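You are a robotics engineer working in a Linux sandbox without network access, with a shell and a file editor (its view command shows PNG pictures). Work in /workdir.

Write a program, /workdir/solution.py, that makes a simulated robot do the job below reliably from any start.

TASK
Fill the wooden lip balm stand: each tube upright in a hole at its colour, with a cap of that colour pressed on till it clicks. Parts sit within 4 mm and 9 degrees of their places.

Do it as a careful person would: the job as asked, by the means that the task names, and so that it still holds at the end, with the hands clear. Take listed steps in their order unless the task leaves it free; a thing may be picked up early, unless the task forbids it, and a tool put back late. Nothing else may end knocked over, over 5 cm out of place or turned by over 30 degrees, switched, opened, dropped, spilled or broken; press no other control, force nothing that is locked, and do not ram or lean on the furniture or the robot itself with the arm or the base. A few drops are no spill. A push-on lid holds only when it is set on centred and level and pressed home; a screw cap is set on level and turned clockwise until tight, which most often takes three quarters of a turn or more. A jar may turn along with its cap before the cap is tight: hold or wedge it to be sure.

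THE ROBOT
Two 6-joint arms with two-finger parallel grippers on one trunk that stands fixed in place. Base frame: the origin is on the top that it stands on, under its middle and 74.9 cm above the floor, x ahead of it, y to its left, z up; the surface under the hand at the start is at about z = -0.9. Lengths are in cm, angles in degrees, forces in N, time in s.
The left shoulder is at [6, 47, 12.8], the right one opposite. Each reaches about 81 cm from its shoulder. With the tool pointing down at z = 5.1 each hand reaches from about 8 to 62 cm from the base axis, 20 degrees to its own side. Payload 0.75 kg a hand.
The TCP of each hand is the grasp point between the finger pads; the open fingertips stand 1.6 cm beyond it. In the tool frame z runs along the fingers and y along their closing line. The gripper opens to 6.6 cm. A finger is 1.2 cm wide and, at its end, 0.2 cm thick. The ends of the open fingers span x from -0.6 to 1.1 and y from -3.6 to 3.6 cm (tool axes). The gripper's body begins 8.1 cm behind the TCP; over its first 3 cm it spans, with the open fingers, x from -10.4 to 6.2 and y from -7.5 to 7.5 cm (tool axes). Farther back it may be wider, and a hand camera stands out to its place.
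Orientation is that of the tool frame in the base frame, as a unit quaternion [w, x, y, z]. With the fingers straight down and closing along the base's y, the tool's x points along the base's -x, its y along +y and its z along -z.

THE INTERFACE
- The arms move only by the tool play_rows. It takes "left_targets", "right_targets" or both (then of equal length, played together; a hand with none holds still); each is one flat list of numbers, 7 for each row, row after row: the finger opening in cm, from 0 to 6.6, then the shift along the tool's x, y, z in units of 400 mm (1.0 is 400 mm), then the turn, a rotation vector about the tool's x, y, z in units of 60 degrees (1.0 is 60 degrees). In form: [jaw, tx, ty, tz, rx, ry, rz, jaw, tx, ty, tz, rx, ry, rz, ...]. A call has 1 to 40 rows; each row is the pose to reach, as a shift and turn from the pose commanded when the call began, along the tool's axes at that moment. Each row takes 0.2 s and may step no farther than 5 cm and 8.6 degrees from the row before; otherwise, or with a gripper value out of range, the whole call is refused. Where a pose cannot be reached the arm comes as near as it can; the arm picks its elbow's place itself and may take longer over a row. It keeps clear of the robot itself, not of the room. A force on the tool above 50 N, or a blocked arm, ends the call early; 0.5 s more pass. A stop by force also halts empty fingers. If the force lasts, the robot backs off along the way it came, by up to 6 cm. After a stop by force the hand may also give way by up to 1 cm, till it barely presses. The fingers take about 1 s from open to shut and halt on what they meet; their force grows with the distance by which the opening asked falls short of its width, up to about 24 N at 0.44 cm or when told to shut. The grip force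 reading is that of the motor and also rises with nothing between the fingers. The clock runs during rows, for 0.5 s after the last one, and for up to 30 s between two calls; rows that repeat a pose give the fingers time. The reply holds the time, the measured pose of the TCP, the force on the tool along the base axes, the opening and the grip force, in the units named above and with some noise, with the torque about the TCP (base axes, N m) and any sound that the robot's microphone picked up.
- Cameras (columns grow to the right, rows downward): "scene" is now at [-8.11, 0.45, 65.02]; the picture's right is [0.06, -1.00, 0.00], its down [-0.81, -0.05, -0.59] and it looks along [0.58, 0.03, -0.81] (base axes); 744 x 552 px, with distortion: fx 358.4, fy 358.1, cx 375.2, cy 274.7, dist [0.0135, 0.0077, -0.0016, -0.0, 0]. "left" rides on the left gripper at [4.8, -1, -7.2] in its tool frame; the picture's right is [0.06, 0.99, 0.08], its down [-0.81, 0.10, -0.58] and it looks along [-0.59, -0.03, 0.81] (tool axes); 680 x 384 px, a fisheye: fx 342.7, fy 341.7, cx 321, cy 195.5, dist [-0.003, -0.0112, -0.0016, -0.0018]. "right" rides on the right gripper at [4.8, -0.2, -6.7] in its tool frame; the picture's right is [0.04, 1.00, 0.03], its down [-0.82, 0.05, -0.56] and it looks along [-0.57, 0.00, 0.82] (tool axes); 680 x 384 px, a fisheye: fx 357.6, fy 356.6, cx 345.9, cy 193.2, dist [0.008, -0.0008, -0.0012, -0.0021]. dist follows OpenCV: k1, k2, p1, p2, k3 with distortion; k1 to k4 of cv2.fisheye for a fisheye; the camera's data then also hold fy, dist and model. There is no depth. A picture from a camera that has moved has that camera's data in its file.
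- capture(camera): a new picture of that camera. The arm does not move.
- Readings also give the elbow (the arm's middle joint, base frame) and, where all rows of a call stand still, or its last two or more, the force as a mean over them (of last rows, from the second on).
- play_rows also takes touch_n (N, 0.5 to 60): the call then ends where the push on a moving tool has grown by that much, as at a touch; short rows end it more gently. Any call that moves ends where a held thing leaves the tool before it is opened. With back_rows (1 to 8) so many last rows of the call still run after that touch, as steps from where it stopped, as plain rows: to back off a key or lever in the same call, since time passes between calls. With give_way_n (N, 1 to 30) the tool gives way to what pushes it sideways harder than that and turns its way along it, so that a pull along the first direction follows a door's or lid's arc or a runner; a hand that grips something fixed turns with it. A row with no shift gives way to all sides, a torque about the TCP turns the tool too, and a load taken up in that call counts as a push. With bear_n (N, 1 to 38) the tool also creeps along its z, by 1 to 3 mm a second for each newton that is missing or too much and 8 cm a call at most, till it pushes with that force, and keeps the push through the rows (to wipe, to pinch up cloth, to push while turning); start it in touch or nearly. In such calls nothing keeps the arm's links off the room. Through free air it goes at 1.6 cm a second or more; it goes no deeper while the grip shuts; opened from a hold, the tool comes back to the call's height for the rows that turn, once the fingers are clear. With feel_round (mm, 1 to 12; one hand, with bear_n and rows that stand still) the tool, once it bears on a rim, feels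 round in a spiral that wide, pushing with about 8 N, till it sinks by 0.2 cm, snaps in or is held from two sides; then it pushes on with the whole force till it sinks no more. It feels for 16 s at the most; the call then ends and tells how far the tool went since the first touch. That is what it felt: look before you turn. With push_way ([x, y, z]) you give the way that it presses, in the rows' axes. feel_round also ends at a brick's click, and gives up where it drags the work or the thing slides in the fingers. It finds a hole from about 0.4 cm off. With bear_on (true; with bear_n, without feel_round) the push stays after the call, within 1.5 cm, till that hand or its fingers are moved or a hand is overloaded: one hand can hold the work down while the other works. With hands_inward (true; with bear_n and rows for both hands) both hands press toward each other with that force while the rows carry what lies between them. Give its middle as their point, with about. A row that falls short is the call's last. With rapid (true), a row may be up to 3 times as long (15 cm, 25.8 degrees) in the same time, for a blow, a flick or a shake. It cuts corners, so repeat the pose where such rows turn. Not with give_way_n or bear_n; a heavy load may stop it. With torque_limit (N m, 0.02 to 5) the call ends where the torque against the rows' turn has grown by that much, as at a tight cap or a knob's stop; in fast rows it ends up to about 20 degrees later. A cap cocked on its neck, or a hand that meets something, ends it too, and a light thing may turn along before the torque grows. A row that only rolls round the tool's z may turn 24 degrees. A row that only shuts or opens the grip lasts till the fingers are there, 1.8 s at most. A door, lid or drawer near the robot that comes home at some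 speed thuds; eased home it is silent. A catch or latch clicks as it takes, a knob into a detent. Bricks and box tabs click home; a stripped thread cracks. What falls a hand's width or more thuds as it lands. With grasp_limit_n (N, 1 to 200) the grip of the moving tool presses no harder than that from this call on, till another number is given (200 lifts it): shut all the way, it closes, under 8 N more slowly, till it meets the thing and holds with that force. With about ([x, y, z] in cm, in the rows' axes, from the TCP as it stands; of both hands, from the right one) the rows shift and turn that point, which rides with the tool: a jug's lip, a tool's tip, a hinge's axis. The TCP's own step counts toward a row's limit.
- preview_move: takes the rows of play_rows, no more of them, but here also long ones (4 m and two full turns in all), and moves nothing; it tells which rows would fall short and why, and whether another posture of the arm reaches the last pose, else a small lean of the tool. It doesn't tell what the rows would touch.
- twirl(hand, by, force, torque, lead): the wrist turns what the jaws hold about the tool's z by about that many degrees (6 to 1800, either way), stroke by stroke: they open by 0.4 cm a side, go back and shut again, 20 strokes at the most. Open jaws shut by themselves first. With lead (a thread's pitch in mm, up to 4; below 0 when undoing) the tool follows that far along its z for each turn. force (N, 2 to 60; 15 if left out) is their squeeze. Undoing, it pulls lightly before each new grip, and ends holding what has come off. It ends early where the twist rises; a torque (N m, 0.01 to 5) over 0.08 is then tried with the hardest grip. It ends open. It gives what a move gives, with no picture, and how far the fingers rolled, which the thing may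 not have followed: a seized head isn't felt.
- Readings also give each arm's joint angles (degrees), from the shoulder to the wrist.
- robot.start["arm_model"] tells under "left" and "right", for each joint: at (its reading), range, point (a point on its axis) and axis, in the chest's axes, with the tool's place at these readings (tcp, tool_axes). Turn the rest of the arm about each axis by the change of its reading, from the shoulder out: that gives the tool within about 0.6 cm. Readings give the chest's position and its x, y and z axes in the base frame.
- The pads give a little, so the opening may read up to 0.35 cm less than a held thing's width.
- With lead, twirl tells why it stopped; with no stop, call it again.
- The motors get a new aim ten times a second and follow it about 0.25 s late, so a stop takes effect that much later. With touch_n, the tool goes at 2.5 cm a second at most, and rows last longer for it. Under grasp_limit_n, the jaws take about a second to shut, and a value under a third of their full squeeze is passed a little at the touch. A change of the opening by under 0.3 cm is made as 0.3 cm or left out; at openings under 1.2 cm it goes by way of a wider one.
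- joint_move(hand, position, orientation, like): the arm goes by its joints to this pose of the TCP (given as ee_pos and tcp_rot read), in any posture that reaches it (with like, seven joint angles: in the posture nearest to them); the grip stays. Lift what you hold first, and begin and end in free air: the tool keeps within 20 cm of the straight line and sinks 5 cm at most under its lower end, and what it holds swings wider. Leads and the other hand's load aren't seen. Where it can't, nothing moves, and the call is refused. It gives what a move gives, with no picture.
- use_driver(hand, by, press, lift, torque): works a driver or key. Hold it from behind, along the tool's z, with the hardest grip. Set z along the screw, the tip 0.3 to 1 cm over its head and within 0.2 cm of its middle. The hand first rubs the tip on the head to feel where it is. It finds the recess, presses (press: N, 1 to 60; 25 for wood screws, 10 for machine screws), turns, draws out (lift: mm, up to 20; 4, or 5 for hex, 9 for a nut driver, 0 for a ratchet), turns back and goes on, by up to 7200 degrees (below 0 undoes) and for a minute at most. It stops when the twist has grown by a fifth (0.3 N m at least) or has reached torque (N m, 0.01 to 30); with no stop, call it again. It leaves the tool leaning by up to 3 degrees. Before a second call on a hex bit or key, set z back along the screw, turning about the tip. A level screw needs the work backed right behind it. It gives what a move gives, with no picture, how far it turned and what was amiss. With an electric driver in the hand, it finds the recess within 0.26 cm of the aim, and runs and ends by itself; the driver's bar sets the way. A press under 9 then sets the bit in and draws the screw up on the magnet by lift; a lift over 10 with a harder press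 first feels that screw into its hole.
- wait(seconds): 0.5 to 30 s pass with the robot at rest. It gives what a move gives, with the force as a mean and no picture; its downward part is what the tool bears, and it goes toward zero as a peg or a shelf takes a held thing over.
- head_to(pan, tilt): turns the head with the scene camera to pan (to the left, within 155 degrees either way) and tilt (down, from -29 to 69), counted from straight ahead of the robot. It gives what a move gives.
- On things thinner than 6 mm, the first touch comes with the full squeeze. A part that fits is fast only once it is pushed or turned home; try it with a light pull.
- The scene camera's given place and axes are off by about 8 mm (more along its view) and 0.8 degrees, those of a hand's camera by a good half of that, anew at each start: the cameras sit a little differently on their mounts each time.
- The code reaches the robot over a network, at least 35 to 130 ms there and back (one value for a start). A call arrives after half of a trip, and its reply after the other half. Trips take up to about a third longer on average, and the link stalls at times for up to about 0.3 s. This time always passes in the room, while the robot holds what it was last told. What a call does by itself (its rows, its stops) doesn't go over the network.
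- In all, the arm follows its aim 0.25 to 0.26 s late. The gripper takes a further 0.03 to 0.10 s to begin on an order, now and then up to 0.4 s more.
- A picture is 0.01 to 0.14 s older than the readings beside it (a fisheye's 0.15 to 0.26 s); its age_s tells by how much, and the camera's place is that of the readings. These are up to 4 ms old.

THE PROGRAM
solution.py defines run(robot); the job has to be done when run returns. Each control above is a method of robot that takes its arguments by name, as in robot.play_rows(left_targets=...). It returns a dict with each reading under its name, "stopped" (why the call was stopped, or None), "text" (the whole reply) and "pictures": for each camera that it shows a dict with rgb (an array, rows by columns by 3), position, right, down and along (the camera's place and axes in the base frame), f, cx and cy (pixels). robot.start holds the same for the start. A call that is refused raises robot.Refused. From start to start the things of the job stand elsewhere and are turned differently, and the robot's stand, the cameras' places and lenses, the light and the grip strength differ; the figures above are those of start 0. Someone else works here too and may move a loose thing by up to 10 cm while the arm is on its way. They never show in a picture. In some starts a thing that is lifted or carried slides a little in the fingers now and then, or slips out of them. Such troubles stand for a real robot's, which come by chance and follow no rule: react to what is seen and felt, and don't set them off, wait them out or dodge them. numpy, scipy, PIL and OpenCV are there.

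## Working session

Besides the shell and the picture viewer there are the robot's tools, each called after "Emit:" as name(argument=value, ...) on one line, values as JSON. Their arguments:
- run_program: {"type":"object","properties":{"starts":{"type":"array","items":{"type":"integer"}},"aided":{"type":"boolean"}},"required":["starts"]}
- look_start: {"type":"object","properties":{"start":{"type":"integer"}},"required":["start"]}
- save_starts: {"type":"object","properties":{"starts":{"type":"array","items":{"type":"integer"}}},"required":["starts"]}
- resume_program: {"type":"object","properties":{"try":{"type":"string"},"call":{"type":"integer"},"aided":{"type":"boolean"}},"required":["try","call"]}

Start 0 reads:
time: 0.0
left_ee_pos: [32.44, 14.04, 21.96]
left_tcp_rot: [-0.007, 0.002, 1.0, 0.009]
left_contact_force: [0.6, -0.3, 0.8]
left_wrist_torque: [0.02, 0.02, -0.02]
left_opening: 6.6
left_finger_force: 0.0
left_joint angles: [51.3, 13.4, 0.0, 74.1, 0.0, 93.8, 51.0]
left_elbow: [13.99, 37.1, 40.6]
right_ee_pos: [32.8, -12.75, 21.95]
right_tcp_rot: [-0.007, -0.005, 1.0, -0.008]
right_contact_force: [0.5, -0.2, -1.2]
right_wrist_torque: [-0.01, 0.02, -0.02]
right_opening: 6.6
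right_finger_force: 0.1
right_joint angles: [51.9, 15.9, 0.0, 70.5, 0.2, 94.9, 51.3]
right_elbow: [14.59, -36.0, 39.99]
chest position: [0.0, 0.01, 12.8]
chest axes: [[1.0, 0.0004, 0.0], [-0.0004, 1.0, 0.0], [0.0, 0.0, 1.0]]
head pan, tilt: [3.3, 54.2]
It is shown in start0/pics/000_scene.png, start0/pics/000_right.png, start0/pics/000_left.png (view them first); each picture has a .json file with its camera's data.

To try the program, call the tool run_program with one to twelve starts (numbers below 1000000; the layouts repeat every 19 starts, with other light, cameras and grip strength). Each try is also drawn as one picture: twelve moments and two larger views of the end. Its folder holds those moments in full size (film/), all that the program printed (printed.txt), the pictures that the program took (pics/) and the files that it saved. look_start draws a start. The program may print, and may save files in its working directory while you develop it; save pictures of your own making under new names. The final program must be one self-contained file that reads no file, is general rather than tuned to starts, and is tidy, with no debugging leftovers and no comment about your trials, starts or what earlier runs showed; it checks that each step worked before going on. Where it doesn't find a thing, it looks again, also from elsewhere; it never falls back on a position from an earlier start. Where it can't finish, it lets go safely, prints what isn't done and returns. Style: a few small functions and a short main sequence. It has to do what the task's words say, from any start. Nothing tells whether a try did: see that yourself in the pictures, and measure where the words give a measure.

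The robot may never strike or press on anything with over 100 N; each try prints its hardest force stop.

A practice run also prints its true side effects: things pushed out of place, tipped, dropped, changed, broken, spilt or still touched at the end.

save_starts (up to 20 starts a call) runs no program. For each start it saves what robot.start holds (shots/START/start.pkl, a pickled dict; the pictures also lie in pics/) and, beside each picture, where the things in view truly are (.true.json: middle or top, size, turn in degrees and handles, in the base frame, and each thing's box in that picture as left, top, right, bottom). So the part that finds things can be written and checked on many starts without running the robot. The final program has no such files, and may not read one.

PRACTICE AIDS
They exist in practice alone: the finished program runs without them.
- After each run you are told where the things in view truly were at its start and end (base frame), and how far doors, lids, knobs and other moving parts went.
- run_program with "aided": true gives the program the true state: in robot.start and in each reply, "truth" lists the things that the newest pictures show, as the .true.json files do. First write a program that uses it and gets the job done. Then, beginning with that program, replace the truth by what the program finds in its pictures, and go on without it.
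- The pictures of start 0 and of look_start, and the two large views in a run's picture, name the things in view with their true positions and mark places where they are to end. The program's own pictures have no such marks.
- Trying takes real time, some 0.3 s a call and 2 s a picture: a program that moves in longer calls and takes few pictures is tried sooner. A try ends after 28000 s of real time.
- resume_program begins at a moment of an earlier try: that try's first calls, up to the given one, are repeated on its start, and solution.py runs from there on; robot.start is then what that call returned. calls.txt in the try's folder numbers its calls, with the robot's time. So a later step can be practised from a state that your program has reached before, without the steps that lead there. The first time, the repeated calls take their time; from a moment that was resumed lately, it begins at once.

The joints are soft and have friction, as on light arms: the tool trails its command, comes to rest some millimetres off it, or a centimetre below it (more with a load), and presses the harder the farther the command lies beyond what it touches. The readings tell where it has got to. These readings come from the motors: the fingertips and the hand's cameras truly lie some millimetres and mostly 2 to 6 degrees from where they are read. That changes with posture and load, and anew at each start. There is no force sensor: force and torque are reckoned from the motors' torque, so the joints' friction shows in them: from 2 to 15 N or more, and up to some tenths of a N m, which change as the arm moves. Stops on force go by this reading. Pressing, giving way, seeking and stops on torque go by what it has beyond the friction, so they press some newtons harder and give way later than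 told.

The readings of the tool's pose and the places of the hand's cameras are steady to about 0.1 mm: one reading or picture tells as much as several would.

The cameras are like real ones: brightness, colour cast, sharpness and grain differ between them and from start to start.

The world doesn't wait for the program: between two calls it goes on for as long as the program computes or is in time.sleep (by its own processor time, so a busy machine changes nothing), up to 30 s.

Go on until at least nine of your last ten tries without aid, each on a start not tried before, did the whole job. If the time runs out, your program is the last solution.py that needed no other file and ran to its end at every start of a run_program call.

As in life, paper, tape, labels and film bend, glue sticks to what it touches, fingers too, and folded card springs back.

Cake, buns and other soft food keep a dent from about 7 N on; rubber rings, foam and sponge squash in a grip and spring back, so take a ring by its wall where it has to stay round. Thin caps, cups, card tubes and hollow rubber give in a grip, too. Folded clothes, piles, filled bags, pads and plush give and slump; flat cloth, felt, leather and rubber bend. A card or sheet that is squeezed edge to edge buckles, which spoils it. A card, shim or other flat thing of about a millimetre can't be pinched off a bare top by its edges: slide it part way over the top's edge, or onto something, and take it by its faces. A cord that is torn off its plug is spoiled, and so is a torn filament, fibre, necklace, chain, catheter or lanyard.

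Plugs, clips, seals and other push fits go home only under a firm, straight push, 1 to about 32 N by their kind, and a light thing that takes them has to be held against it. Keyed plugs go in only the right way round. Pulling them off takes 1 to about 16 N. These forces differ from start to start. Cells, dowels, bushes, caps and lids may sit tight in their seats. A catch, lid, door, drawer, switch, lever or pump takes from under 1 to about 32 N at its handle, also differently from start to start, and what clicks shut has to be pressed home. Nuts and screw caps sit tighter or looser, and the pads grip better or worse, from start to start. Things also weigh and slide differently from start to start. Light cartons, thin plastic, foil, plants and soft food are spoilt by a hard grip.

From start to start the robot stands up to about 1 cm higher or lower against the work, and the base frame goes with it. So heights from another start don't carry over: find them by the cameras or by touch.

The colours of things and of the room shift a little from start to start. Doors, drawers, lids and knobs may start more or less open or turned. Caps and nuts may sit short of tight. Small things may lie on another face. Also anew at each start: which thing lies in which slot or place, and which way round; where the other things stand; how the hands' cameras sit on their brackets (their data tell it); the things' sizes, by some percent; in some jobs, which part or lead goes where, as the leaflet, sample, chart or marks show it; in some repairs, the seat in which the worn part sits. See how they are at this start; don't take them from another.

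```bash
cd /workdir; ls -laR . | head -50; cat start0/pics/*.json; nproc; free -g; python -c "import cv2, scipy, numpy; print(cv2.__version__, scipy.__version__, numpy.__version__)"; pip list 2>/dev/null
```

```text
.:
total 16
drwxr-xr-x  4 agent agent 4096 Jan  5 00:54 .
drwxr-xr-x 22 root  root  4096 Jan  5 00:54 ..
drwxr-xr-x  2 agent agent 4096 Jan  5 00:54 pics
drwxr-xr-x  3 agent agent 4096 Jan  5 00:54 start0

./pics:
total 8
drwxr-xr-x 2 agent agent 4096 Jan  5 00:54 .
drwxr-xr-x 4 agent agent 4096 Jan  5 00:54 ..

./start0:
total 12
drwxr-xr-x 3 agent agent 4096 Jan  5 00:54 .
drwxr-xr-x 4 agent agent 4096 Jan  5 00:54 ..
drwxr-xr-x 2 agent agent 4096 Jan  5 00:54 pics

./start0/pics:
total 1096
drwxr-xr-x 2 agent agent   4096 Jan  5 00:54 .
drwxr-xr-x 3 agent agent   4096 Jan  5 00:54 ..
-rw-r--r-- 1 agent agent    272 Jan  1  1970 000_left.json
-rw-r--r-- 1 agent agent 320040 Jan  1  1970 000_left.png
-rw-r--r-- 1 agent agent    275 Jan  1  1970 000_right.json
-rw-r--r-- 1 agent agent 301532 Jan  1  1970 000_right.png
-rw-r--r-- 1 agent agent    270 Jan  1  1970 000_scene.json
-rw-r--r-- 1 agent agent 474424 Jan  1  1970 000_scene.png
{"position": [27.68, 12.87, 29.11], "right": [-0.0608, 0.9962, -0.063], "down": [0.8164, 0.086, 0.5709], "along": [0.5742, -0.0167, -0.8185], "f": 342.7, "cx": 321.0, "cy": 195.5, "fy": 341.7, "dist": [-0.003, -0.0112, -0.0016, -0.0018], "model": "fisheye", "age_s": 0.19}{"position": [28.01, -12.79, 28.74], "right": [-0.0487, 0.9979, -0.0436], "down": [0.8314, 0.0647, 0.5519], "along": [0.5537, -0.0093, -0.8327], "f": 357.6, "cx": 345.9, "cy": 193.2, "fy": 356.6, "dist": [0.008, -0.0008, -0.0012, -0.0021], "model": "fisheye", "age_s": 0.204}{"position": [-8.11, 0.45, 65.02], "right": [0.0572, -0.9984, 0.0], "down": [-0.8094, -0.0463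, -0.5855], "along": [0.5845, 0.0335, -0.8107], "f": 358.4, "cx": 375.2, "cy": 274.7, "fy": 358.1, "dist": [0.0135, 0.0077, -0.0016, -0.0, 0], "model": "radial", "age_s": 0.026}2
               total        used        free      shared  buff/cache   available
Mem:               3           0           3           0           0           3
Swap:              0           0           0
4.12.0 1.16.1 2.3.5
```

View /workdir/start0/pics/000_scene.png

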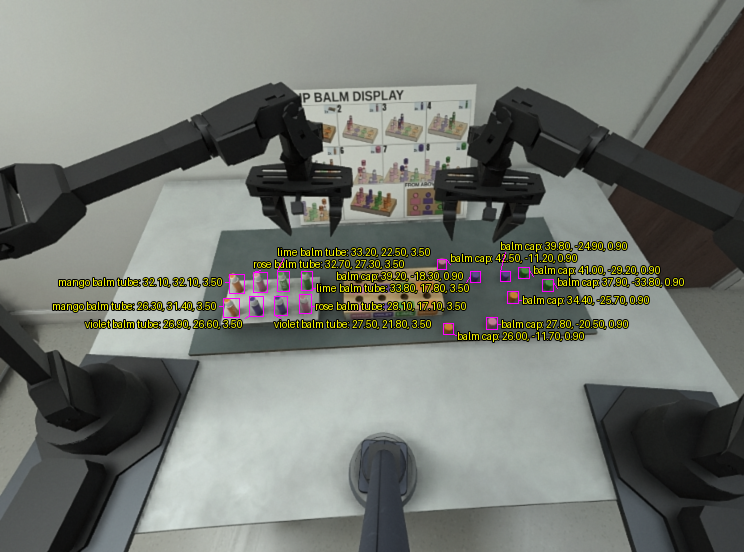

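View /workdir/start0/pics/000_right.png

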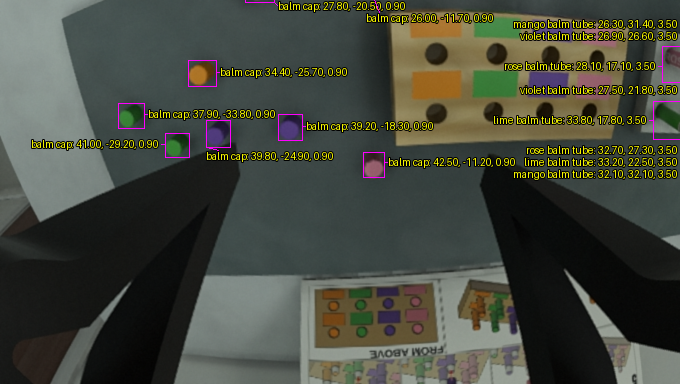

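View /workdir/start0/pics/000_left.png

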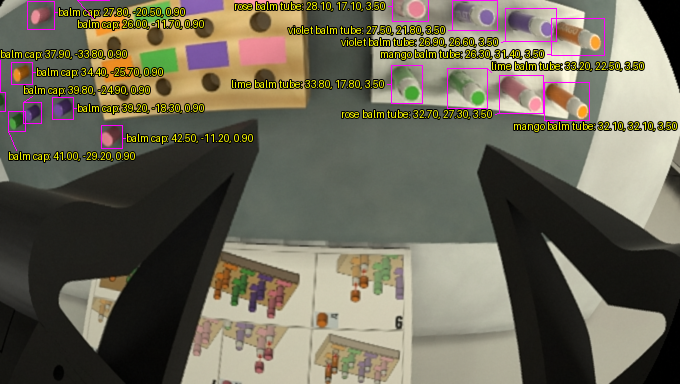

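Emit:
save_starts(starts=[0,1,2,3,4,5,6,7])

```text
shots/0: start.pkl, pics/000_scene.true.json, pics/000_right.true.json, pics/000_left.true.json
shots/1: start.pkl, pics/000_scene.true.json, pics/000_right.true.json, pics/000_left.true.json
shots/2: start.pkl, pics/000_scene.true.json, pics/000_right.true.json, pics/000_left.true.json
shots/3: start.pkl, pics/000_scene.true.json, pics/000_right.true.json, pics/000_left.true.json
shots/4: start.pkl, pics/000_scene.true.json, pics/000_right.true.json, pics/000_left.true.json
shots/5: start.pkl, pics/000_scene.true.json, pics/000_right.true.json, pics/000_left.true.json
shots/6: start.pkl, pics/000_scene.true.json, pics/000_right.true.json, pics/000_left.true.json
shots/7: start.pkl, pics/000_scene.true.json, pics/000_right.true.json, pics/000_left.true.json
```

```bash
cd /workdir; ls -R shots/0; cat shots/0/pics/000_scene.true.json; echo; python -c "
import pickle
s=pickle.load(open('shots/0/start.pkl','rb'))
for k,v in s.items():
    if k=='pictures':
        for c,p in v.items(): print(c,{a:(b if a!='rgb' else b.shape) for a,b in p.items()})
    else: print(k,repr(v))
"
```

```text
shots/0:
pics
start.pkl

shots/0/pics:
000_left.json
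000_left.png
000_left.true.json
000_right.json
000_right.png
000_right.true.json
000_scene.json
000_scene.png
000_scene.true.json
{"time_s": 0.0, "things": [{"name": "rose balm tube", "centre": [28.1, 17.1, 3.5], "size": [1.5, 1.5, 6.3], "yaw": 14.0, "tilt": 0, "foot_top_z": [0.4, 6.7], "box": [299, 294, 311, 313]}, {"name": "rose balm tube", "centre": [32.7, 27.3, 3.5], "size": [1.5, 1.5, 6.3], "yaw": 150.0, "tilt": 0, "foot_top_z": [0.4, 6.7], "box": [253, 272, 267, 292]}, {"name": "violet balm tube", "centre": [27.5, 21.8, 3.5], "size": [1.5, 1.5, 6.3], "yaw": 28.0, "tilt": 0, "foot_top_z": [0.4, 6.7], "box": [274, 296, 287, 315]}, {"name": "violet balm tube", "centre": [26.9, 26.6, 3.5], "size": [1.5, 1.5, 6.3], "yaw": 140.0, "tilt": 0, "foot_top_z": [0.4, 6.7], "box": [249, 296, 263, 316]}, {"name": "lime balm tube", "centre": [33.8, 17.8, 3.5], "size": [1.5, 1.5, 6.3], "yaw": 111.0, "tilt": 0, "foot_top_z": [0.4, 6.7], "box": [301, 271, 312, 290]}, {"name": "lime balm tube", "centre": [33.2, 22.5, 3.5], "size": [1.5, 1.5, 6.3], "yaw": -63.0, "tilt": 0, "foot_top_z": [0.4, 6.7], "box": [277, 271, 289, 291]}, {"name": "mango balm tube", "centre": [26.3, 31.4, 3.5], "size": [1.5, 1.5, 6.3], "yaw": -19.0, "tilt": 0, "foot_top_z": [0.4, 6.7], "box": [223, 298, 239, 317]}, {"name": "mango balm tube", "centre": [32.1, 32.1, 3.5], "size": [1.5, 1.5, 6.3], "yaw": 175.0, "tilt": 0, "foot_top_z": [0.4, 6.7], "box": [229, 274, 244, 293]}, {"name": "balm cap", "centre": [42.5, -11.2, 0.9], "size": [1.7, 1.7, 1.8], "yaw": 94.0, "tilt": 0, "foot_top_z": [0.0, 1.8], "box": [437, 259, 446, 269]}, {"name": "balm cap", "centre": [27.8, -20.5, 0.9], "size": [1.7, 1.7, 1.8], "yaw": -136.0, "tilt": 0, "foot_top_z": [0.0, 1.8], "box": [486, 317, 497, 329]}, {"name": "balm cap", "centre":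 [39.8, -24.9, 0.9], "size": [1.7, 1.7, 1.8], "yaw": 77.0, "tilt": 0, "foot_top_z": [0.0, 1.8], "box": [500, 271, 510, 281]}, {"name": "balm cap", "centre": [39.2, -18.3, 0.9], "size": [1.7, 1.7, 1.8], "yaw": -162.0, "tilt": 0, "foot_top_z": [0.0, 1.8], "box": [470, 271, 480, 282]}, {"name": "balm cap", "centre": [37.9, -33.8, 0.9], "size": [1.7, 1.7, 1.8], "yaw": 51.0, "tilt": 0, "foot_top_z": [0.0, 1.8], "box": [542, 279, 553, 291]}, {"name": "balm cap", "centre": [41.0, -29.2, 0.9], "size": [1.7, 1.7, 1.8], "yaw": 141.0, "tilt": 0, "foot_top_z": [0.0, 1.8], "box": [518, 267, 529, 278]}, {"name": "balm cap", "centre": [34.4, -25.7, 0.9], "size": [1.7, 1.7, 1.8], "yaw": -36.0, "tilt": 0, "foot_top_z": [0.0, 1.8], "box": [507, 291, 518, 303]}, {"name": "balm cap", "centre": [26.0, -11.7, 0.9], "size": [1.7, 1.7, 1.8], "yaw": -66.0, "tilt": 0, "foot_top_z": [0.0, 1.8], "box": [443, 323, 453, 334]}]}
stopped None
text 'time: 0.0\nleft_ee_pos: [32.44, 14.04, 21.96]\nleft_tcp_rot: [-0.007, 0.002, 1.0, 0.009]\nleft_contact_force: [0.6, -0.3, 0.8]\nleft_wrist_torque: [0.02, 0.02, -0.02]\nleft_opening: 6.6\nleft_finger_force: 0.0\nleft_joint angles: [51.3, 13.4, 0.0, 74.1, 0.0, 93.8, 51.0]\nleft_elbow: [13.99, 37.1, 40.6]\nright_ee_pos: [32.8, -12.75, 21.95]\nright_tcp_rot: [-0.007, -0.005, 1.0, -0.008]\nright_contact_force: [0.5, -0.2, -1.2]\nright_wrist_torque: [-0.01, 0.02, -0.02]\nright_opening: 6.6\nright_finger_force: 0.1\nright_joint angles: [51.9, 15.9, 0.0, 70.5, 0.2, 94.9, 51.3]\nright_elbow: [14.59, -36.0, 39.99]\nchest position: [0.0, 0.01, 12.8]\nchest axes: [[1.0, 0.0004, 0.0], [-0.0004, 1.0, 0.0], [0.0, 0.0, 1.0]]\nhead pan, tilt: [3.3, 54.2]'
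time 0.0
left_ee_pos [32.44, 14.04, 21.96]
left_tcp_rot [-0.007, 0.002, 1.0, 0.009]
left_contact_force [0.6, -0.3, 0.8]
left_wrist_torque [0.02, 0.02, -0.02]
left_opening 6.6
left_finger_force 0.0
left_joint angles [51.3, 13.4, 0.0, 74.1, 0.0, 93.8, 51.0]
left_elbow [13.99, 37.1, 40.6]
right_ee_pos [32.8, -12.75, 21.95]
right_tcp_rot [-0.007, -0.005, 1.0, -0.008]
right_contact_force [0.5, -0.2, -1.2]
right_wrist_torque [-0.01, 0.02, -0.02]
right_opening 6.6
right_finger_force 0.1
right_joint angles [51.9, 15.9, 0.0, 70.5, 0.2, 94.9, 51.3]
right_elbow [14.59, -36.0, 39.99]
chest position [0.0, 0.01, 12.8]
chest axes [[1.0, 0.0004, 0.0], [-0.0004, 1.0, 0.0], [0.0, 0.0, 1.0]]
head pan, tilt [3.3, 54.2]
scene {'position': array([-8.11,  0.45, 65.02]), 'right': array([ 0.0572, -0.9984,  0.    ]), 'down': array([-0.8094, -0.0463, -0.5855]), 'along': array([ 0.5845,  0.0335, -0.8107]), 'f': 358.4, 'cx': 375.2, 'cy': 274.7, 'fy': 358.1, 'dist': array([ 0.0135,  0.0077, -0.0016, -0.    ,  0.    ]), 'model': 'radial', 'age_s': 0.026, 'rgb': (552, 744, 3)}
right {'position': array([ 28.01, -12.79,  28.74]), 'right': array([-0.0487,  0.9979, -0.0436]), 'down': array([0.8314, 0.0647, 0.5519]), 'along': array([ 0.5537, -0.0093, -0.8327]), 'f': 357.6, 'cx': 345.9, 'cy': 193.2, 'fy': 356.6, 'dist': array([ 0.008 , -0.0008, -0.0012, -0.0021]), 'model': 'fisheye', 'age_s': 0.204, 'rgb': (384, 680, 3)}
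left {'position': array([27.68, 12.87, 29.11]), 'right': array([-0.0608,  0.9962, -0.063 ]), 'down': array([0.8164, 0.086 , 0.5709]), 'along': array([ 0.5742, -0.0167, -0.8185]), 'f': 342.7, 'cx': 321.0, 'cy': 195.5, 'fy': 341.7, 'dist': array([-0.003 , -0.0112, -0.0016, -0.0018]), 'model': 'fisheye', 'age_s': 0.19, 'rgb': (384, 680, 3)}
arm_model {'left': {'at': [51.25, 13.4, 0.0, 74.1, 0.01, 93.82, 50.97], 'range': [[-175.0, 175.0], [-104.0, 70.0], [0.0, 0.0], [2.0, 178.0], [-175.0, 175.0], [-105.0, 126.0], [-175.0, 175.0]], 'point': [[6.0, 47.0, -4.8], [6.0, 47.0, 0.0], [6.0, 47.0, 0.0], [13.98, 37.06, 27.81], [26.48, 21.48, 28.68], [32.74, 13.69, 29.12], [32.58, 13.87, 18.65]], 'axis': [[0.0, 0.0, -1.0], [0.7799, 0.6259, 0.0], [0.0, 0.0, 0.0], [0.7799, 0.6259, 0.0], [-0.6253, 0.7791, -0.0437], [0.7799, 0.6259, -0.0002], [0.0146, -0.0178, 0.9997]], 'slides': [False, False, False, False, False, False, False], 'tcp': [32.45, 14.04, 9.15], 'tool_axes': [[-0.9999, 0.004, 0.0138], [0.0042, 0.9998, 0.0177], [-0.0138, 0.0178, -0.9997]]}, 'right': {'at': [51.9, 15.9, 0.0, 70.46, 0.16, 94.87, 51.3], 'range': [[-175.0, 175.0], [-104.0, 70.0], [0.0, 0.0], [2.0, 178.0], [-175.0, 175.0], [-105.0, 126.0], [-175.0, 175.0]], 'point': [[6.0, -47.0, -4.8], [6.0, -47.0, 0.0], [6.0, -47.0, 0.0], [14.61, -36.02, 27.22], [26.92, -20.32, 28.49], [33.08, -12.46, 29.13], [32.92, -12.62, 18.66]], 'axis': [[0.0, 0.0, 1.0], [-0.7869, 0.6171, 0.0], [0.0, 0.0, 0.0], [-0.7869, 0.6171, 0.0], [0.6158, 0.7853, 0.0635], [-0.787, 0.6169, 0.0029], [-0.0155, -0.0151, -0.9998]], 'slides': [False, False, False, False, False, False, False], 'tcp': [32.78, -12.77, 9.16], 'tool_axes': [[-0.9998, -0.0097, 0.0148], [-0.0099, 0.9998, -0.0149], [-0.0147, -0.0151, -0.9998]]}}
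```

```bash
cd /workdir; mkdir -p v; python -c "
import cv2,numpy as np
ims=[cv2.imread(f'shots/{i}/pics/000_scene.png') for i in range(8)]
ims=[cv2.resize(im[70:400,130:630],None,fx=1.6,fy=1.6,interpolation=cv2.INTER_CUBIC) for im in ims]
cv2.imwrite('v/a.png',np.vstack([np.hstack(ims[0:2]),np.hstack(ims[2:4])]))
cv2.imwrite('v/b.png',np.vstack([np.hstack(ims[4:6]),np.hstack(ims[6:8])]))
"
```

```text
(no output)
```

View /workdir/v/a.png

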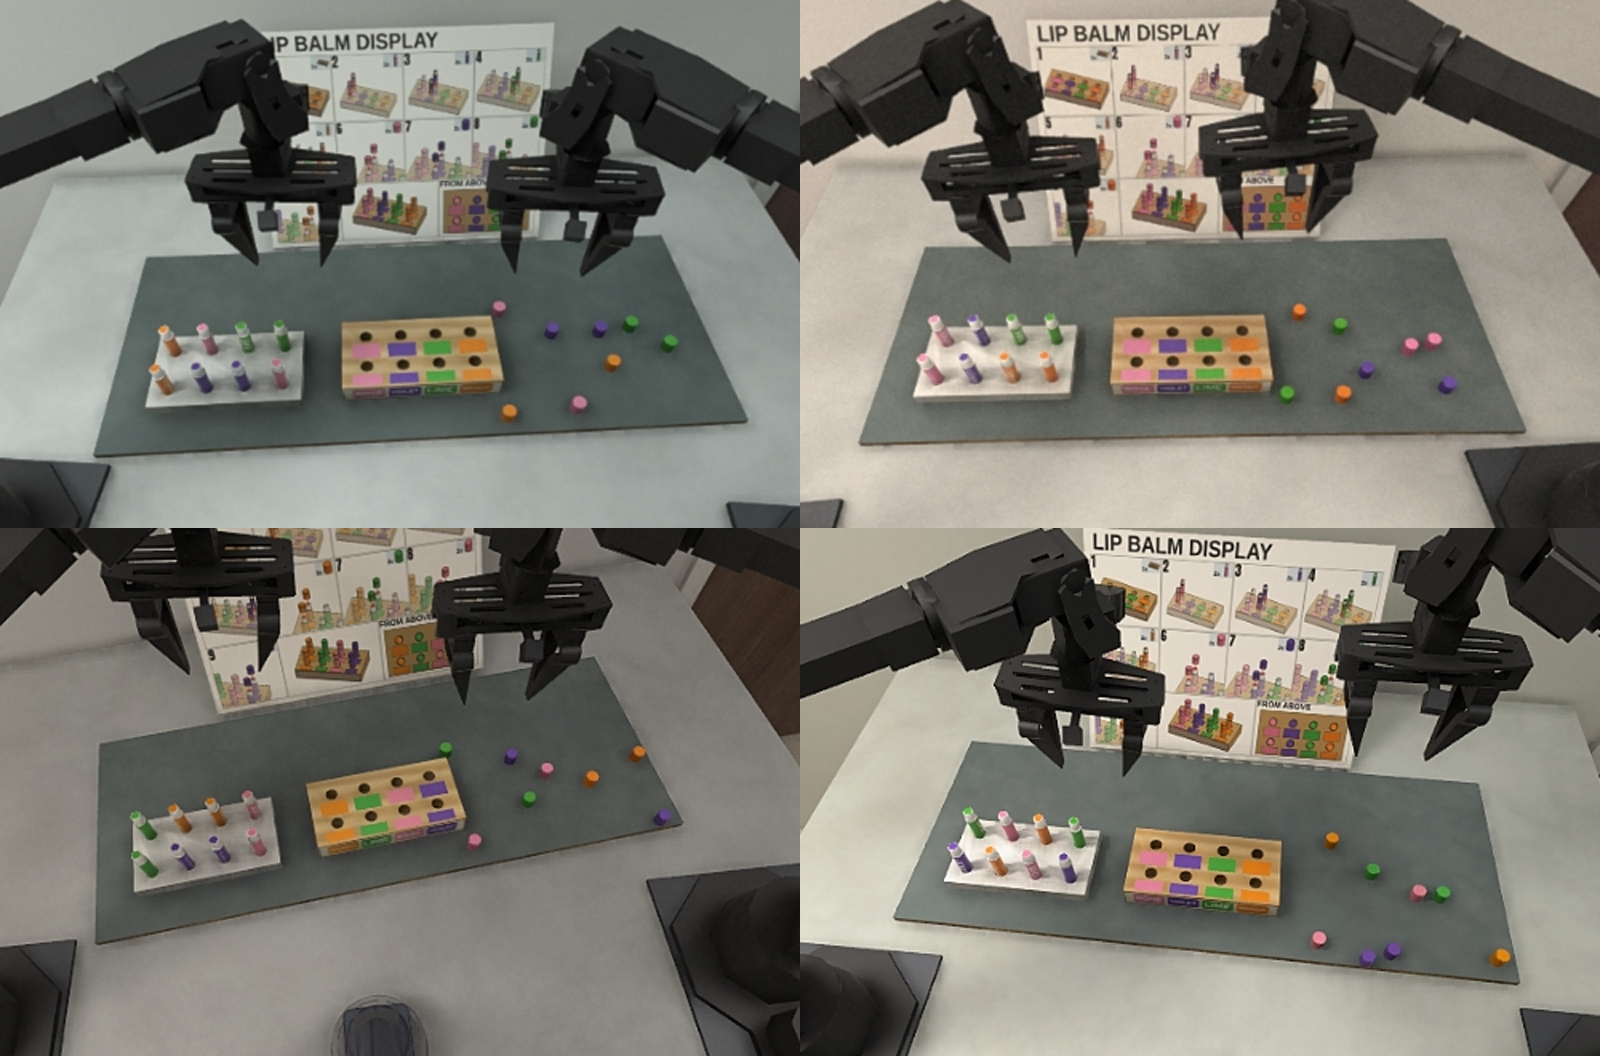

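View /workdir/v/b.png

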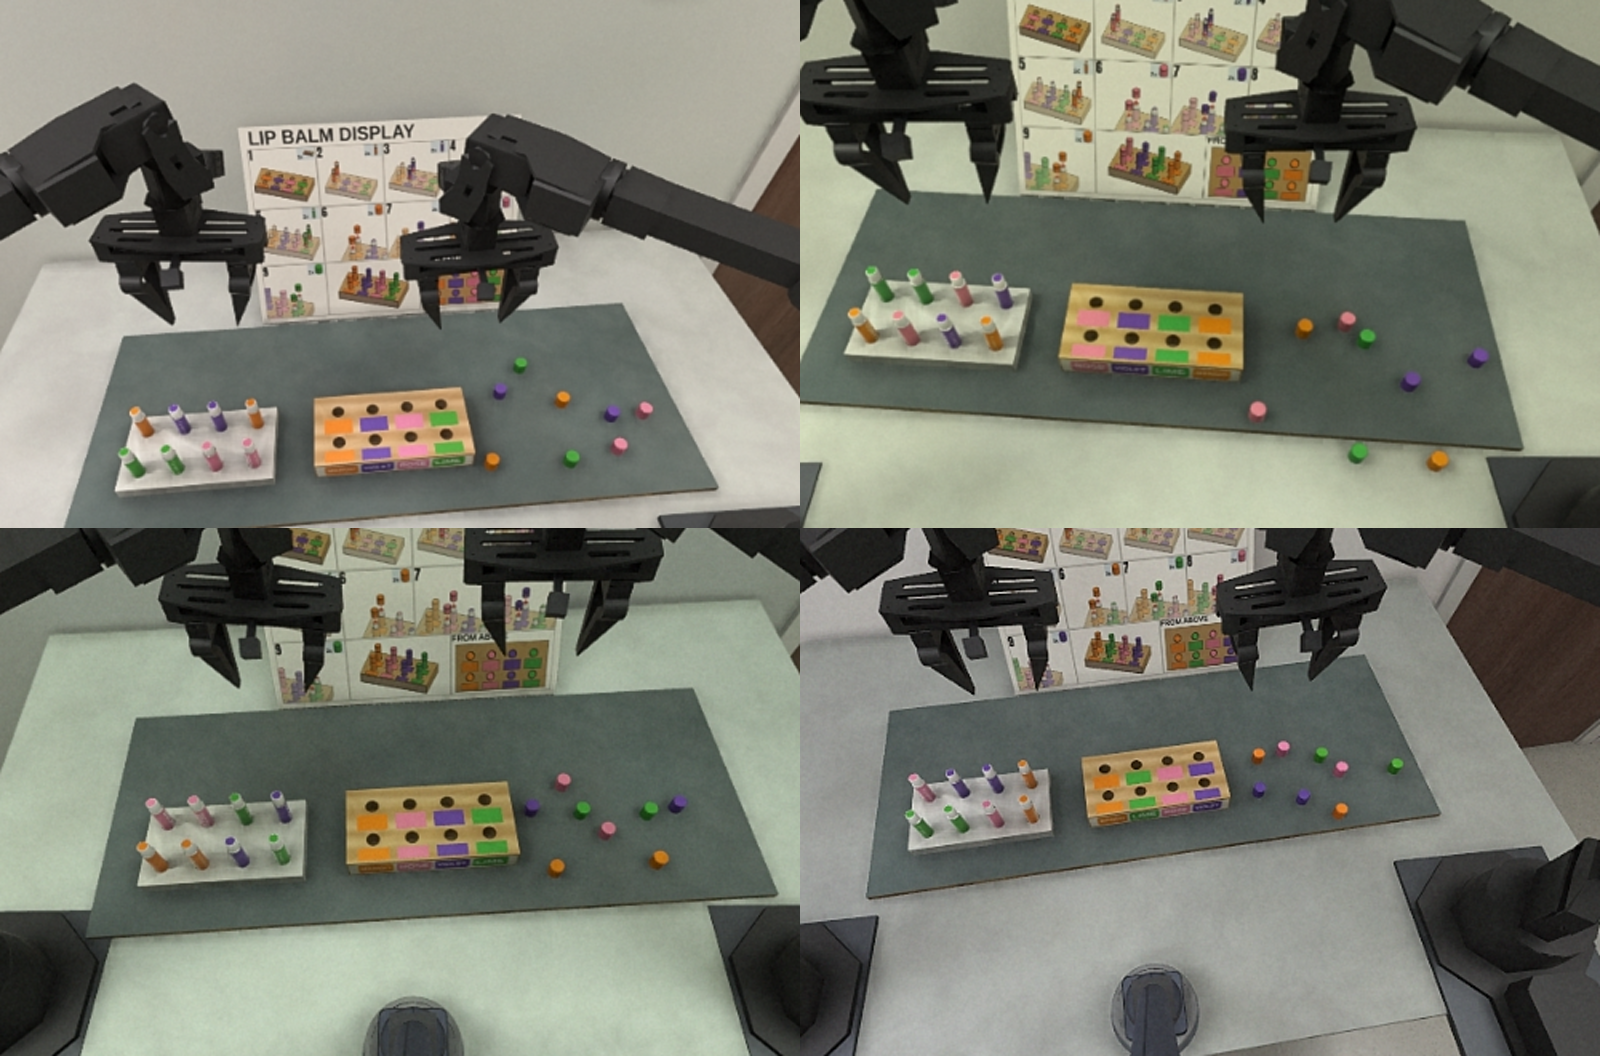

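```bash
cd /workdir; python -c "
import json,pickle
for i in range(8):
    t=json.load(open(f'shots/{i}/pics/000_scene.true.json'))
    s=pickle.load(open(f'shots/{i}/start.pkl','rb'))
    print(i, s['left_ee_pos'],s['left_tcp_rot'],s['right_ee_pos'],s['right_tcp_rot'],s['head pan, tilt'], [ (c,p['f'],p['rgb'].shape) for c,p in s['pictures'].items()])
    print('  ',[(x['name'][:3],x['centre']) for x in t['things'] if 'tube' in x['name']], t['things'][0]['size'],t['things'][0]['foot_top_z'])
    print('  ',[(x['centre'],x['tilt']) for x in t['things'] if 'cap' in x['name']], t['things'][-1]['size'])
    print('  ',[x for x in t['things'] if 'balm' not in x['name']])
"
python -c "
import cv2,numpy as np
r=[np.hstack([cv2.imread(f'shots/{i}/pics/000_{c}.png') for c in ('right','left')]) for i in (1,2,5)]
cv2.imwrite('v/a.png',np.vstack(r))
"
```

```text
0 [32.44, 14.04, 21.96] [-0.007, 0.002, 1.0, 0.009] [32.8, -12.75, 21.95] [-0.007, -0.005, 1.0, -0.008] [3.3, 54.2] [('scene', 358.4, (552, 744, 3)), ('right', 357.6, (384, 680, 3)), ('left', 342.7, (384, 680, 3))]
   [('ros', [28.1, 17.1, 3.5]), ('ros', [32.7, 27.3, 3.5]), ('vio', [27.5, 21.8, 3.5]), ('vio', [26.9, 26.6, 3.5]), ('lim', [33.8, 17.8, 3.5]), ('lim', [33.2, 22.5, 3.5]), ('man', [26.3, 31.4, 3.5]), ('man', [32.1, 32.1, 3.5])] [1.5, 1.5, 6.3] [0.4, 6.7]
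   [([42.5, -11.2, 0.9], 0), ([27.8, -20.5, 0.9], 0), ([39.8, -24.9, 0.9], 0), ([39.2, -18.3, 0.9], 0), ([37.9, -33.8, 0.9], 0), ([41.0, -29.2, 0.9], 0), ([34.4, -25.7, 0.9], 0), ([26.0, -11.7, 0.9], 0)] [1.7, 1.7, 1.8]
   []
1 [33.55, 10.92, 21.98] [-0.008, 0.004, 1.0, 0.009] [32.72, -12.87, 24.05] [-0.007, -0.003, 1.0, -0.009] [-3.8, 55.0] [('scene', 352.5, (552, 744, 3)), ('right', 348.2, (384, 680, 3)), ('left', 368.0, (384, 680, 3))]
   [('ros', [30.6, 27.5, 3.6]), ('ros', [36.3, 27.2, 3.6]), ('vio', [36.0, 22.4, 3.6]), ('vio', [30.3, 22.8, 3.6]), ('lim', [35.8, 17.6, 3.6]), ('lim', [35.5, 12.9, 3.6]), ('man', [30.0, 18.0, 3.6]), ('man', [29.7, 13.2, 3.6])] [1.5, 1.5, 6.3] [0.4, 6.8]
   [([31.1, -33.8, 1.0], 0), ([31.7, -37.0, 1.0], 0), ([28.0, -27.2, 1.0], 0), ([25.0, -36.6, 1.0], 0), ([25.1, -16.3, 1.0], 0), ([35.1, -25.5, 1.0], 0), ([24.7, -23.3, 1.0], 0), ([37.9, -20.5, 1.0], 0)] [1.7, 1.7, 1.8]
   []
2 [33.59, 10.8, 26.35] [-0.008, 0.003, 1.0, 0.01] [31.38, -16.07, 22.23] [-0.006, -0.003, 1.0, -0.01] [-5.7, 62.7] [('scene', 336.7, (552, 744, 3)), ('right', 343.7, (384, 680, 3)), ('left', 370.9, (384, 680, 3))]
   [('man', [30.5, 18.0, 3.7]), ('man', [30.0, 22.6, 3.7]), ('lim', [24.0, 26.6, 3.7]), ('lim', [29.5, 27.2, 3.7]), ('ros', [31.0, 13.4, 3.7]), ('ros', [25.5, 12.8, 3.7]), ('vio', [25.0, 17.4, 3.7]), ('vio', [24.5, 22.0, 3.7])] [1.5, 1.5, 6.1] [0.7, 6.8]
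   [([31.9, -32.7, 1.2], 0), ([35.2, -40.4, 1.2], 0), ([29.6, -23.5, 1.2], 0), ([39.0, -13.6, 1.2], 0), ([24.0, -15.0, 1.2], 0), ([33.9, -26.9, 1.2], 0), ([24.8, -40.5, 1.2], 0), ([36.9, -22.6, 1.2], 0)] [1.6, 1.6, 1.8]
   []
3 [31.41, 16.26, 22.34] [-0.008, 0.002, 1.0, 0.009] [32.36, -14.03, 26.68] [-0.007, -0.005, 1.0, -0.008] [4.8, 58.7] [('scene', 341.4, (552, 744, 3)), ('right', 342.3, (384, 680, 3)), ('left', 363.5, (384, 680, 3))]
   [('ros', [34.5, 31.1, 3.9]), ('ros', [28.7, 26.4, 3.9]), ('vio', [28.8, 36.1, 3.9]), ('vio', [28.6, 21.6, 3.9]), ('lim', [34.4, 21.5, 3.9]), ('lim', [34.6, 36.0, 3.9]), ('man', [34.4, 26.3, 3.9]), ('man', [28.7, 31.2, 3.9])] [1.5, 1.5, 6.4] [0.7, 7.1]
   [([22.8, -11.7, 1.3], 0), ([31.1, -25.1, 1.3], 0), ([22.2, -20.9, 1.3], 0), ([20.9, -17.7, 1.3], 0), ([31.2, -28.2, 1.3], 0), ([34.0, -19.3, 1.3], 0), ([22.6, -34.2, 1.3], 0), ([38.7, -13.9, 1.3], 0)] [1.7, 1.7, 1.8]
   []
4 [32.12, 14.72, 24.76] [-0.007, 0.003, 1.0, 0.009] [32.6, -13.18, 22.03] [-0.008, -0.004, 1.0, -0.007] [-4.2, 49.5] [('scene', 338.4, (552, 744, 3)), ('right', 360.0, (384, 680, 3)), ('left', 352.8, (384, 680, 3))]
   [('man', [32.7, 14.0, 3.6]), ('man', [32.6, 28.7, 3.6]), ('vio', [32.7, 18.9, 3.6]), ('vio', [32.6, 23.8, 3.6]), ('ros', [26.9, 14.0, 3.6]), ('ros', [26.8, 18.9, 3.6]), ('lim', [26.7, 28.6, 3.6]), ('lim', [26.7, 23.7, 3.6])] [1.6, 1.6, 6.5] [0.4, 6.9]
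   [([33.9, -28.9, 0.9], 0), ([25.0, -16.8, 0.9], 0), ([36.0, -20.3, 0.9], 0), ([31.0, -35.1, 0.9], 0), ([26.0, -34.2, 0.9], 0), ([31.2, -39.7, 0.9], 0), ([24.6, -27.3, 0.9], 0), ([40.4, -24.3, 0.9], 0)] [1.7, 1.7, 1.9]
   []
5 [30.54, 18.04, 27.91] [-0.007, 0.002, 1.0, 0.008] [32.62, -13.24, 22.61] [-0.007, -0.004, 1.0, -0.008] [-0.6, 57.7] [('scene', 394.1, (552, 744, 3)), ('right', 346.4, (384, 680, 3)), ('left', 350.2, (384, 680, 3))]
   [('ros', [36.4, 23.1, 4.2]), ('ros', [30.9, 28.5, 4.2]), ('vio', [36.0, 18.2, 4.2]), ('vio', [30.5, 23.6, 4.2]), ('lim', [36.8, 28.0, 4.2]), ('lim', [37.2, 32.9, 4.2]), ('man', [31.3, 33.4, 4.2]), ('man', [30.1, 18.6, 4.2])] [1.6, 1.6, 6.5] [1.0, 7.5]
   [([21.6, -11.3, 1.5], 0), ([33.5, -23.3, 1.5], 0), ([25.2, -29.3, 1.5], 0), ([28.3, -37.9, 1.5], 0), ([31.0, -25.2, 1.5], 0), ([17.0, -21.9, 0.6], 0), ([16.0, -30.4, 0.6], 0), ([32.6, -18.0, 1.5], 0)] [1.7, 1.7, 1.9]
   []
6 [32.48, 13.88, 22.77] [-0.008, 0.003, 1.0, 0.009] [32.73, -12.97, 27.24] [-0.008, -0.004, 1.0, -0.009] [-0.5, 61.5] [('scene', 341.3, (552, 744, 3)), ('right', 335.7, (384, 680, 3)), ('left', 340.8, (384, 680, 3))]
   [('man', [21.8, 26.0, 4.4]), ('man', [21.5, 31.0, 4.4]), ('ros', [27.8, 26.3, 4.4]), ('ros', [27.5, 31.3, 4.4]), ('vio', [22.1, 21.0, 4.4]), ('vio', [28.3, 16.4, 4.4]), ('lim', [22.4, 16.0, 4.4]), ('lim', [28.1, 21.3, 4.4])] [1.6, 1.6, 6.6] [1.1, 7.7]
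   [([21.1, -17.8, 1.7], 0), ([22.2, -30.7, 1.7], 0), ([26.4, -25.0, 1.7], 0), ([33.9, -20.4, 1.7], 0), ([29.9, -15.8, 1.7], 0), ([30.3, -35.0, 1.7], 0), ([29.3, -31.0, 1.7], 0), ([29.4, -22.3, 1.7], 0)] [1.8, 1.8, 1.9]
   []
7 [32.77, 13.1, 24.94] [-0.007, 0.003, 1.0, 0.009] [30.51, -17.75, 24.47] [-0.008, -0.003, 1.0, -0.009] [-6.2, 62.4] [('scene', 300.3, (552, 744, 3)), ('right', 352.4, (384, 680, 3)), ('left', 363.2, (384, 680, 3))]
   [('man', [28.5, 15.0, 3.9]), ('man', [34.5, 15.3, 3.9]), ('lim', [28.0, 25.0, 3.9]), ('lim', [27.8, 29.9, 3.9]), ('ros', [33.8, 30.2, 3.9]), ('ros', [28.3, 20.0, 3.9]), ('vio', [34.3, 20.3, 3.9]), ('vio', [34.0, 25.3, 3.9])] [1.6, 1.6, 6.6] [0.6, 7.2]
   [([36.3, -20.1, 1.2], 0), ([25.0, -30.2, 1.2], 0), ([35.4, -29.9, 1.2], 0), ([32.0, -40.9, 1.2], 0), ([37.3, -24.2, 1.2], 0), ([32.4, -32.3, 1.2], 0), ([28.1, -25.3, 1.2], 0), ([30.1, -19.0, 1.2], 0)] [1.8, 1.8, 1.9]
   []
```

View /workdir/v/a.png

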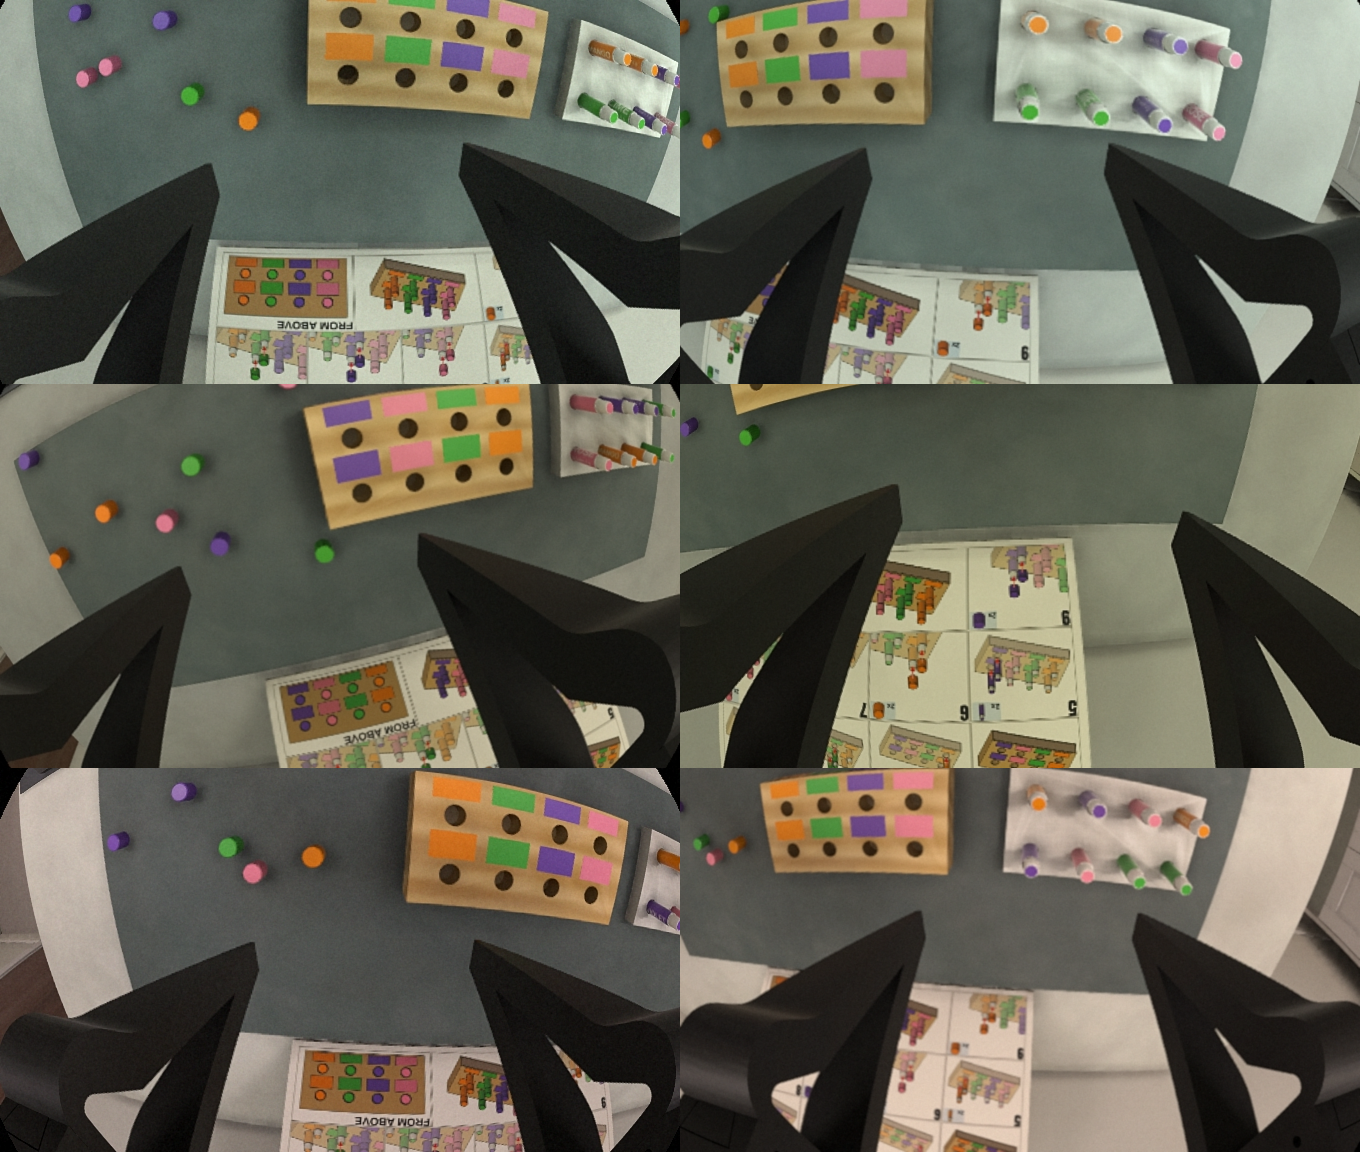

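```bash
mkdir -p /workdir/dev; cd /workdir; cat > dev/lib0.py <<'EOF'
import numpy as np, cv2, pickle, time
from scipy.spatial.transform import Rotation as Rot
LOG=[]
DOWN=np.diag([-1.,1.,-1.])
def down(yaw=0): return Rot.from_euler('z',yaw,degrees=True).as_matrix()@DOWN
class Bot:
    def __init__(s,robot):
        s.r=robot; s.s=robot.start; s.jaw={h:s.s[h+'_opening'] for h in('left','right')}
    def pose(s,h):
        q=s.s[h+'_tcp_rot']; return np.array(s.s[h+'_ee_pos']),Rot.from_quat([*q[1:],q[0]]).as_matrix()
    def log(s,tag,r,pics=False):
        d={k:v for k,v in r.items() if k!='pictures'}
        if pics: d['pictures']={c:dict(p) for c,p in r['pictures'].items()}
        d['tag']=tag; LOG.append(d)
    def rows(s,h,rows,tag='',**kw):
        r=s.r.play_rows(**{h+'_targets':[float(x) for x in np.ravel(rows)]},**kw); s.s=r; s.log((tag,h,np.array(rows)),r); return r
    def shift(s,h,d,rv=(0,0,0),step=2.5,hold=1,jaw=None,tag='',**kw):
        p,R=s.pose(h); d=R.T@np.array(d,float); rv=R.T@np.array(rv,float)
        if jaw is not None: s.jaw[h]=jaw
        n=int(max(1,np.ceil(np.linalg.norm(d)/step),np.ceil(np.linalg.norm(rv)/7)))
        rows=[[s.jaw[h],*(d*min(k,n)/n/40),*(rv*min(k,n)/n/60)] for k in range(1,n+1+hold)]
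        return s.rows(h,rows,tag,**kw)
    def go(s,h,P,Rt,it=1,**kw):
        for i in range(it):
            p,R=s.pose(h)
            r=s.shift(h,np.array(P)-p,Rot.from_matrix(Rt@R.T).as_rotvec(degrees=True),**kw)
            p,R=s.pose(h)
            print('go',h,np.round(P,2),'err',np.round(p-P,2),np.round(Rot.from_matrix(R@Rt.T).as_rotvec(degrees=True),2),r[h+'_contact_force'],r['stopped'],r['time'])
        return r
    def cap(s,c,tag=''):
        r=s.r.capture(camera=c)
        s.log(('cap',c,tag),{**s.s,**r},True); return r['pictures'][c]
def save(): pickle.dump(LOG,open('log.pkl','wb'))
EOF
cat > dev/e1.py <<'EOF'
def run(robot):
    b=Bot(robot); b.log('start',robot.start,True)
    try:
        t=time.time()
        r=b.go('left',[26,24,18],down()); print(r['text'], list(r.keys()), list(r['pictures'].keys()), time.time()-t)
        t=time.time(); r=robot.capture(camera='left'); print(r['text'], list(r.keys()), time.time()-t)
        b.go('right',[28,-28,22],down(),2); b.cap('right'); b.cap('scene')
        b.go('left',[26,24,18],down(),3); b.cap('left')
        b.go('left',[27.5,21.8,12],down(),3); b.cap('left')
        b.go('left',[27.5,21.8,12],down(),1,jaw=3.0,hold=4); b.cap('left')
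        b.go('left',[27.5,21.8,12],down(),1,jaw=1.5,hold=4); b.cap('left')
        b.go('left',[27.5,21.8,12],down(),1,jaw=0,hold=4); b.cap('left')
        b.go('left',[27,10,18],down(),2,jaw=6.6); b.cap('left')
        b.go('left',[27,0,18],down(),2); b.cap('left')
        b.go('left',[27,0,12],down(),2); b.cap('left')
        b.go('left',[27,0,12],down(30),2); b.cap('left')
        b.go('left',[27,0,12],down(-30),2); b.cap('left')
        b.go('left',[30,0,8],down(),2); b.cap('left')
        for ax in range(3):
            for sg in (1,1,1,1,1,-1,-1,-1,-1,-1,-1,-1):
                d=np.zeros(3); d[ax]=.1*sg
                r=b.shift('left',d,tag='small'); print(d,r['left_ee_pos'],r['left_joint angles'],r['left_contact_force'])
        b.cap('left')
        b.go('left',[27,20,20],down(),1)
        b.go('right',[27,-5,18],down(),2); b.cap('right')
        b.go('right',[27,0,12],down(),2); b.cap('right')
        b.go('right',[27,-20.5,12],down(),2); b.cap('right')
        b.go('right',[27.8,-20.5,6],down(),2); b.cap('right')
    finally: save()
EOF
cat dev/lib0.py dev/e1.py > solution.py
```

```text
(no output)
```

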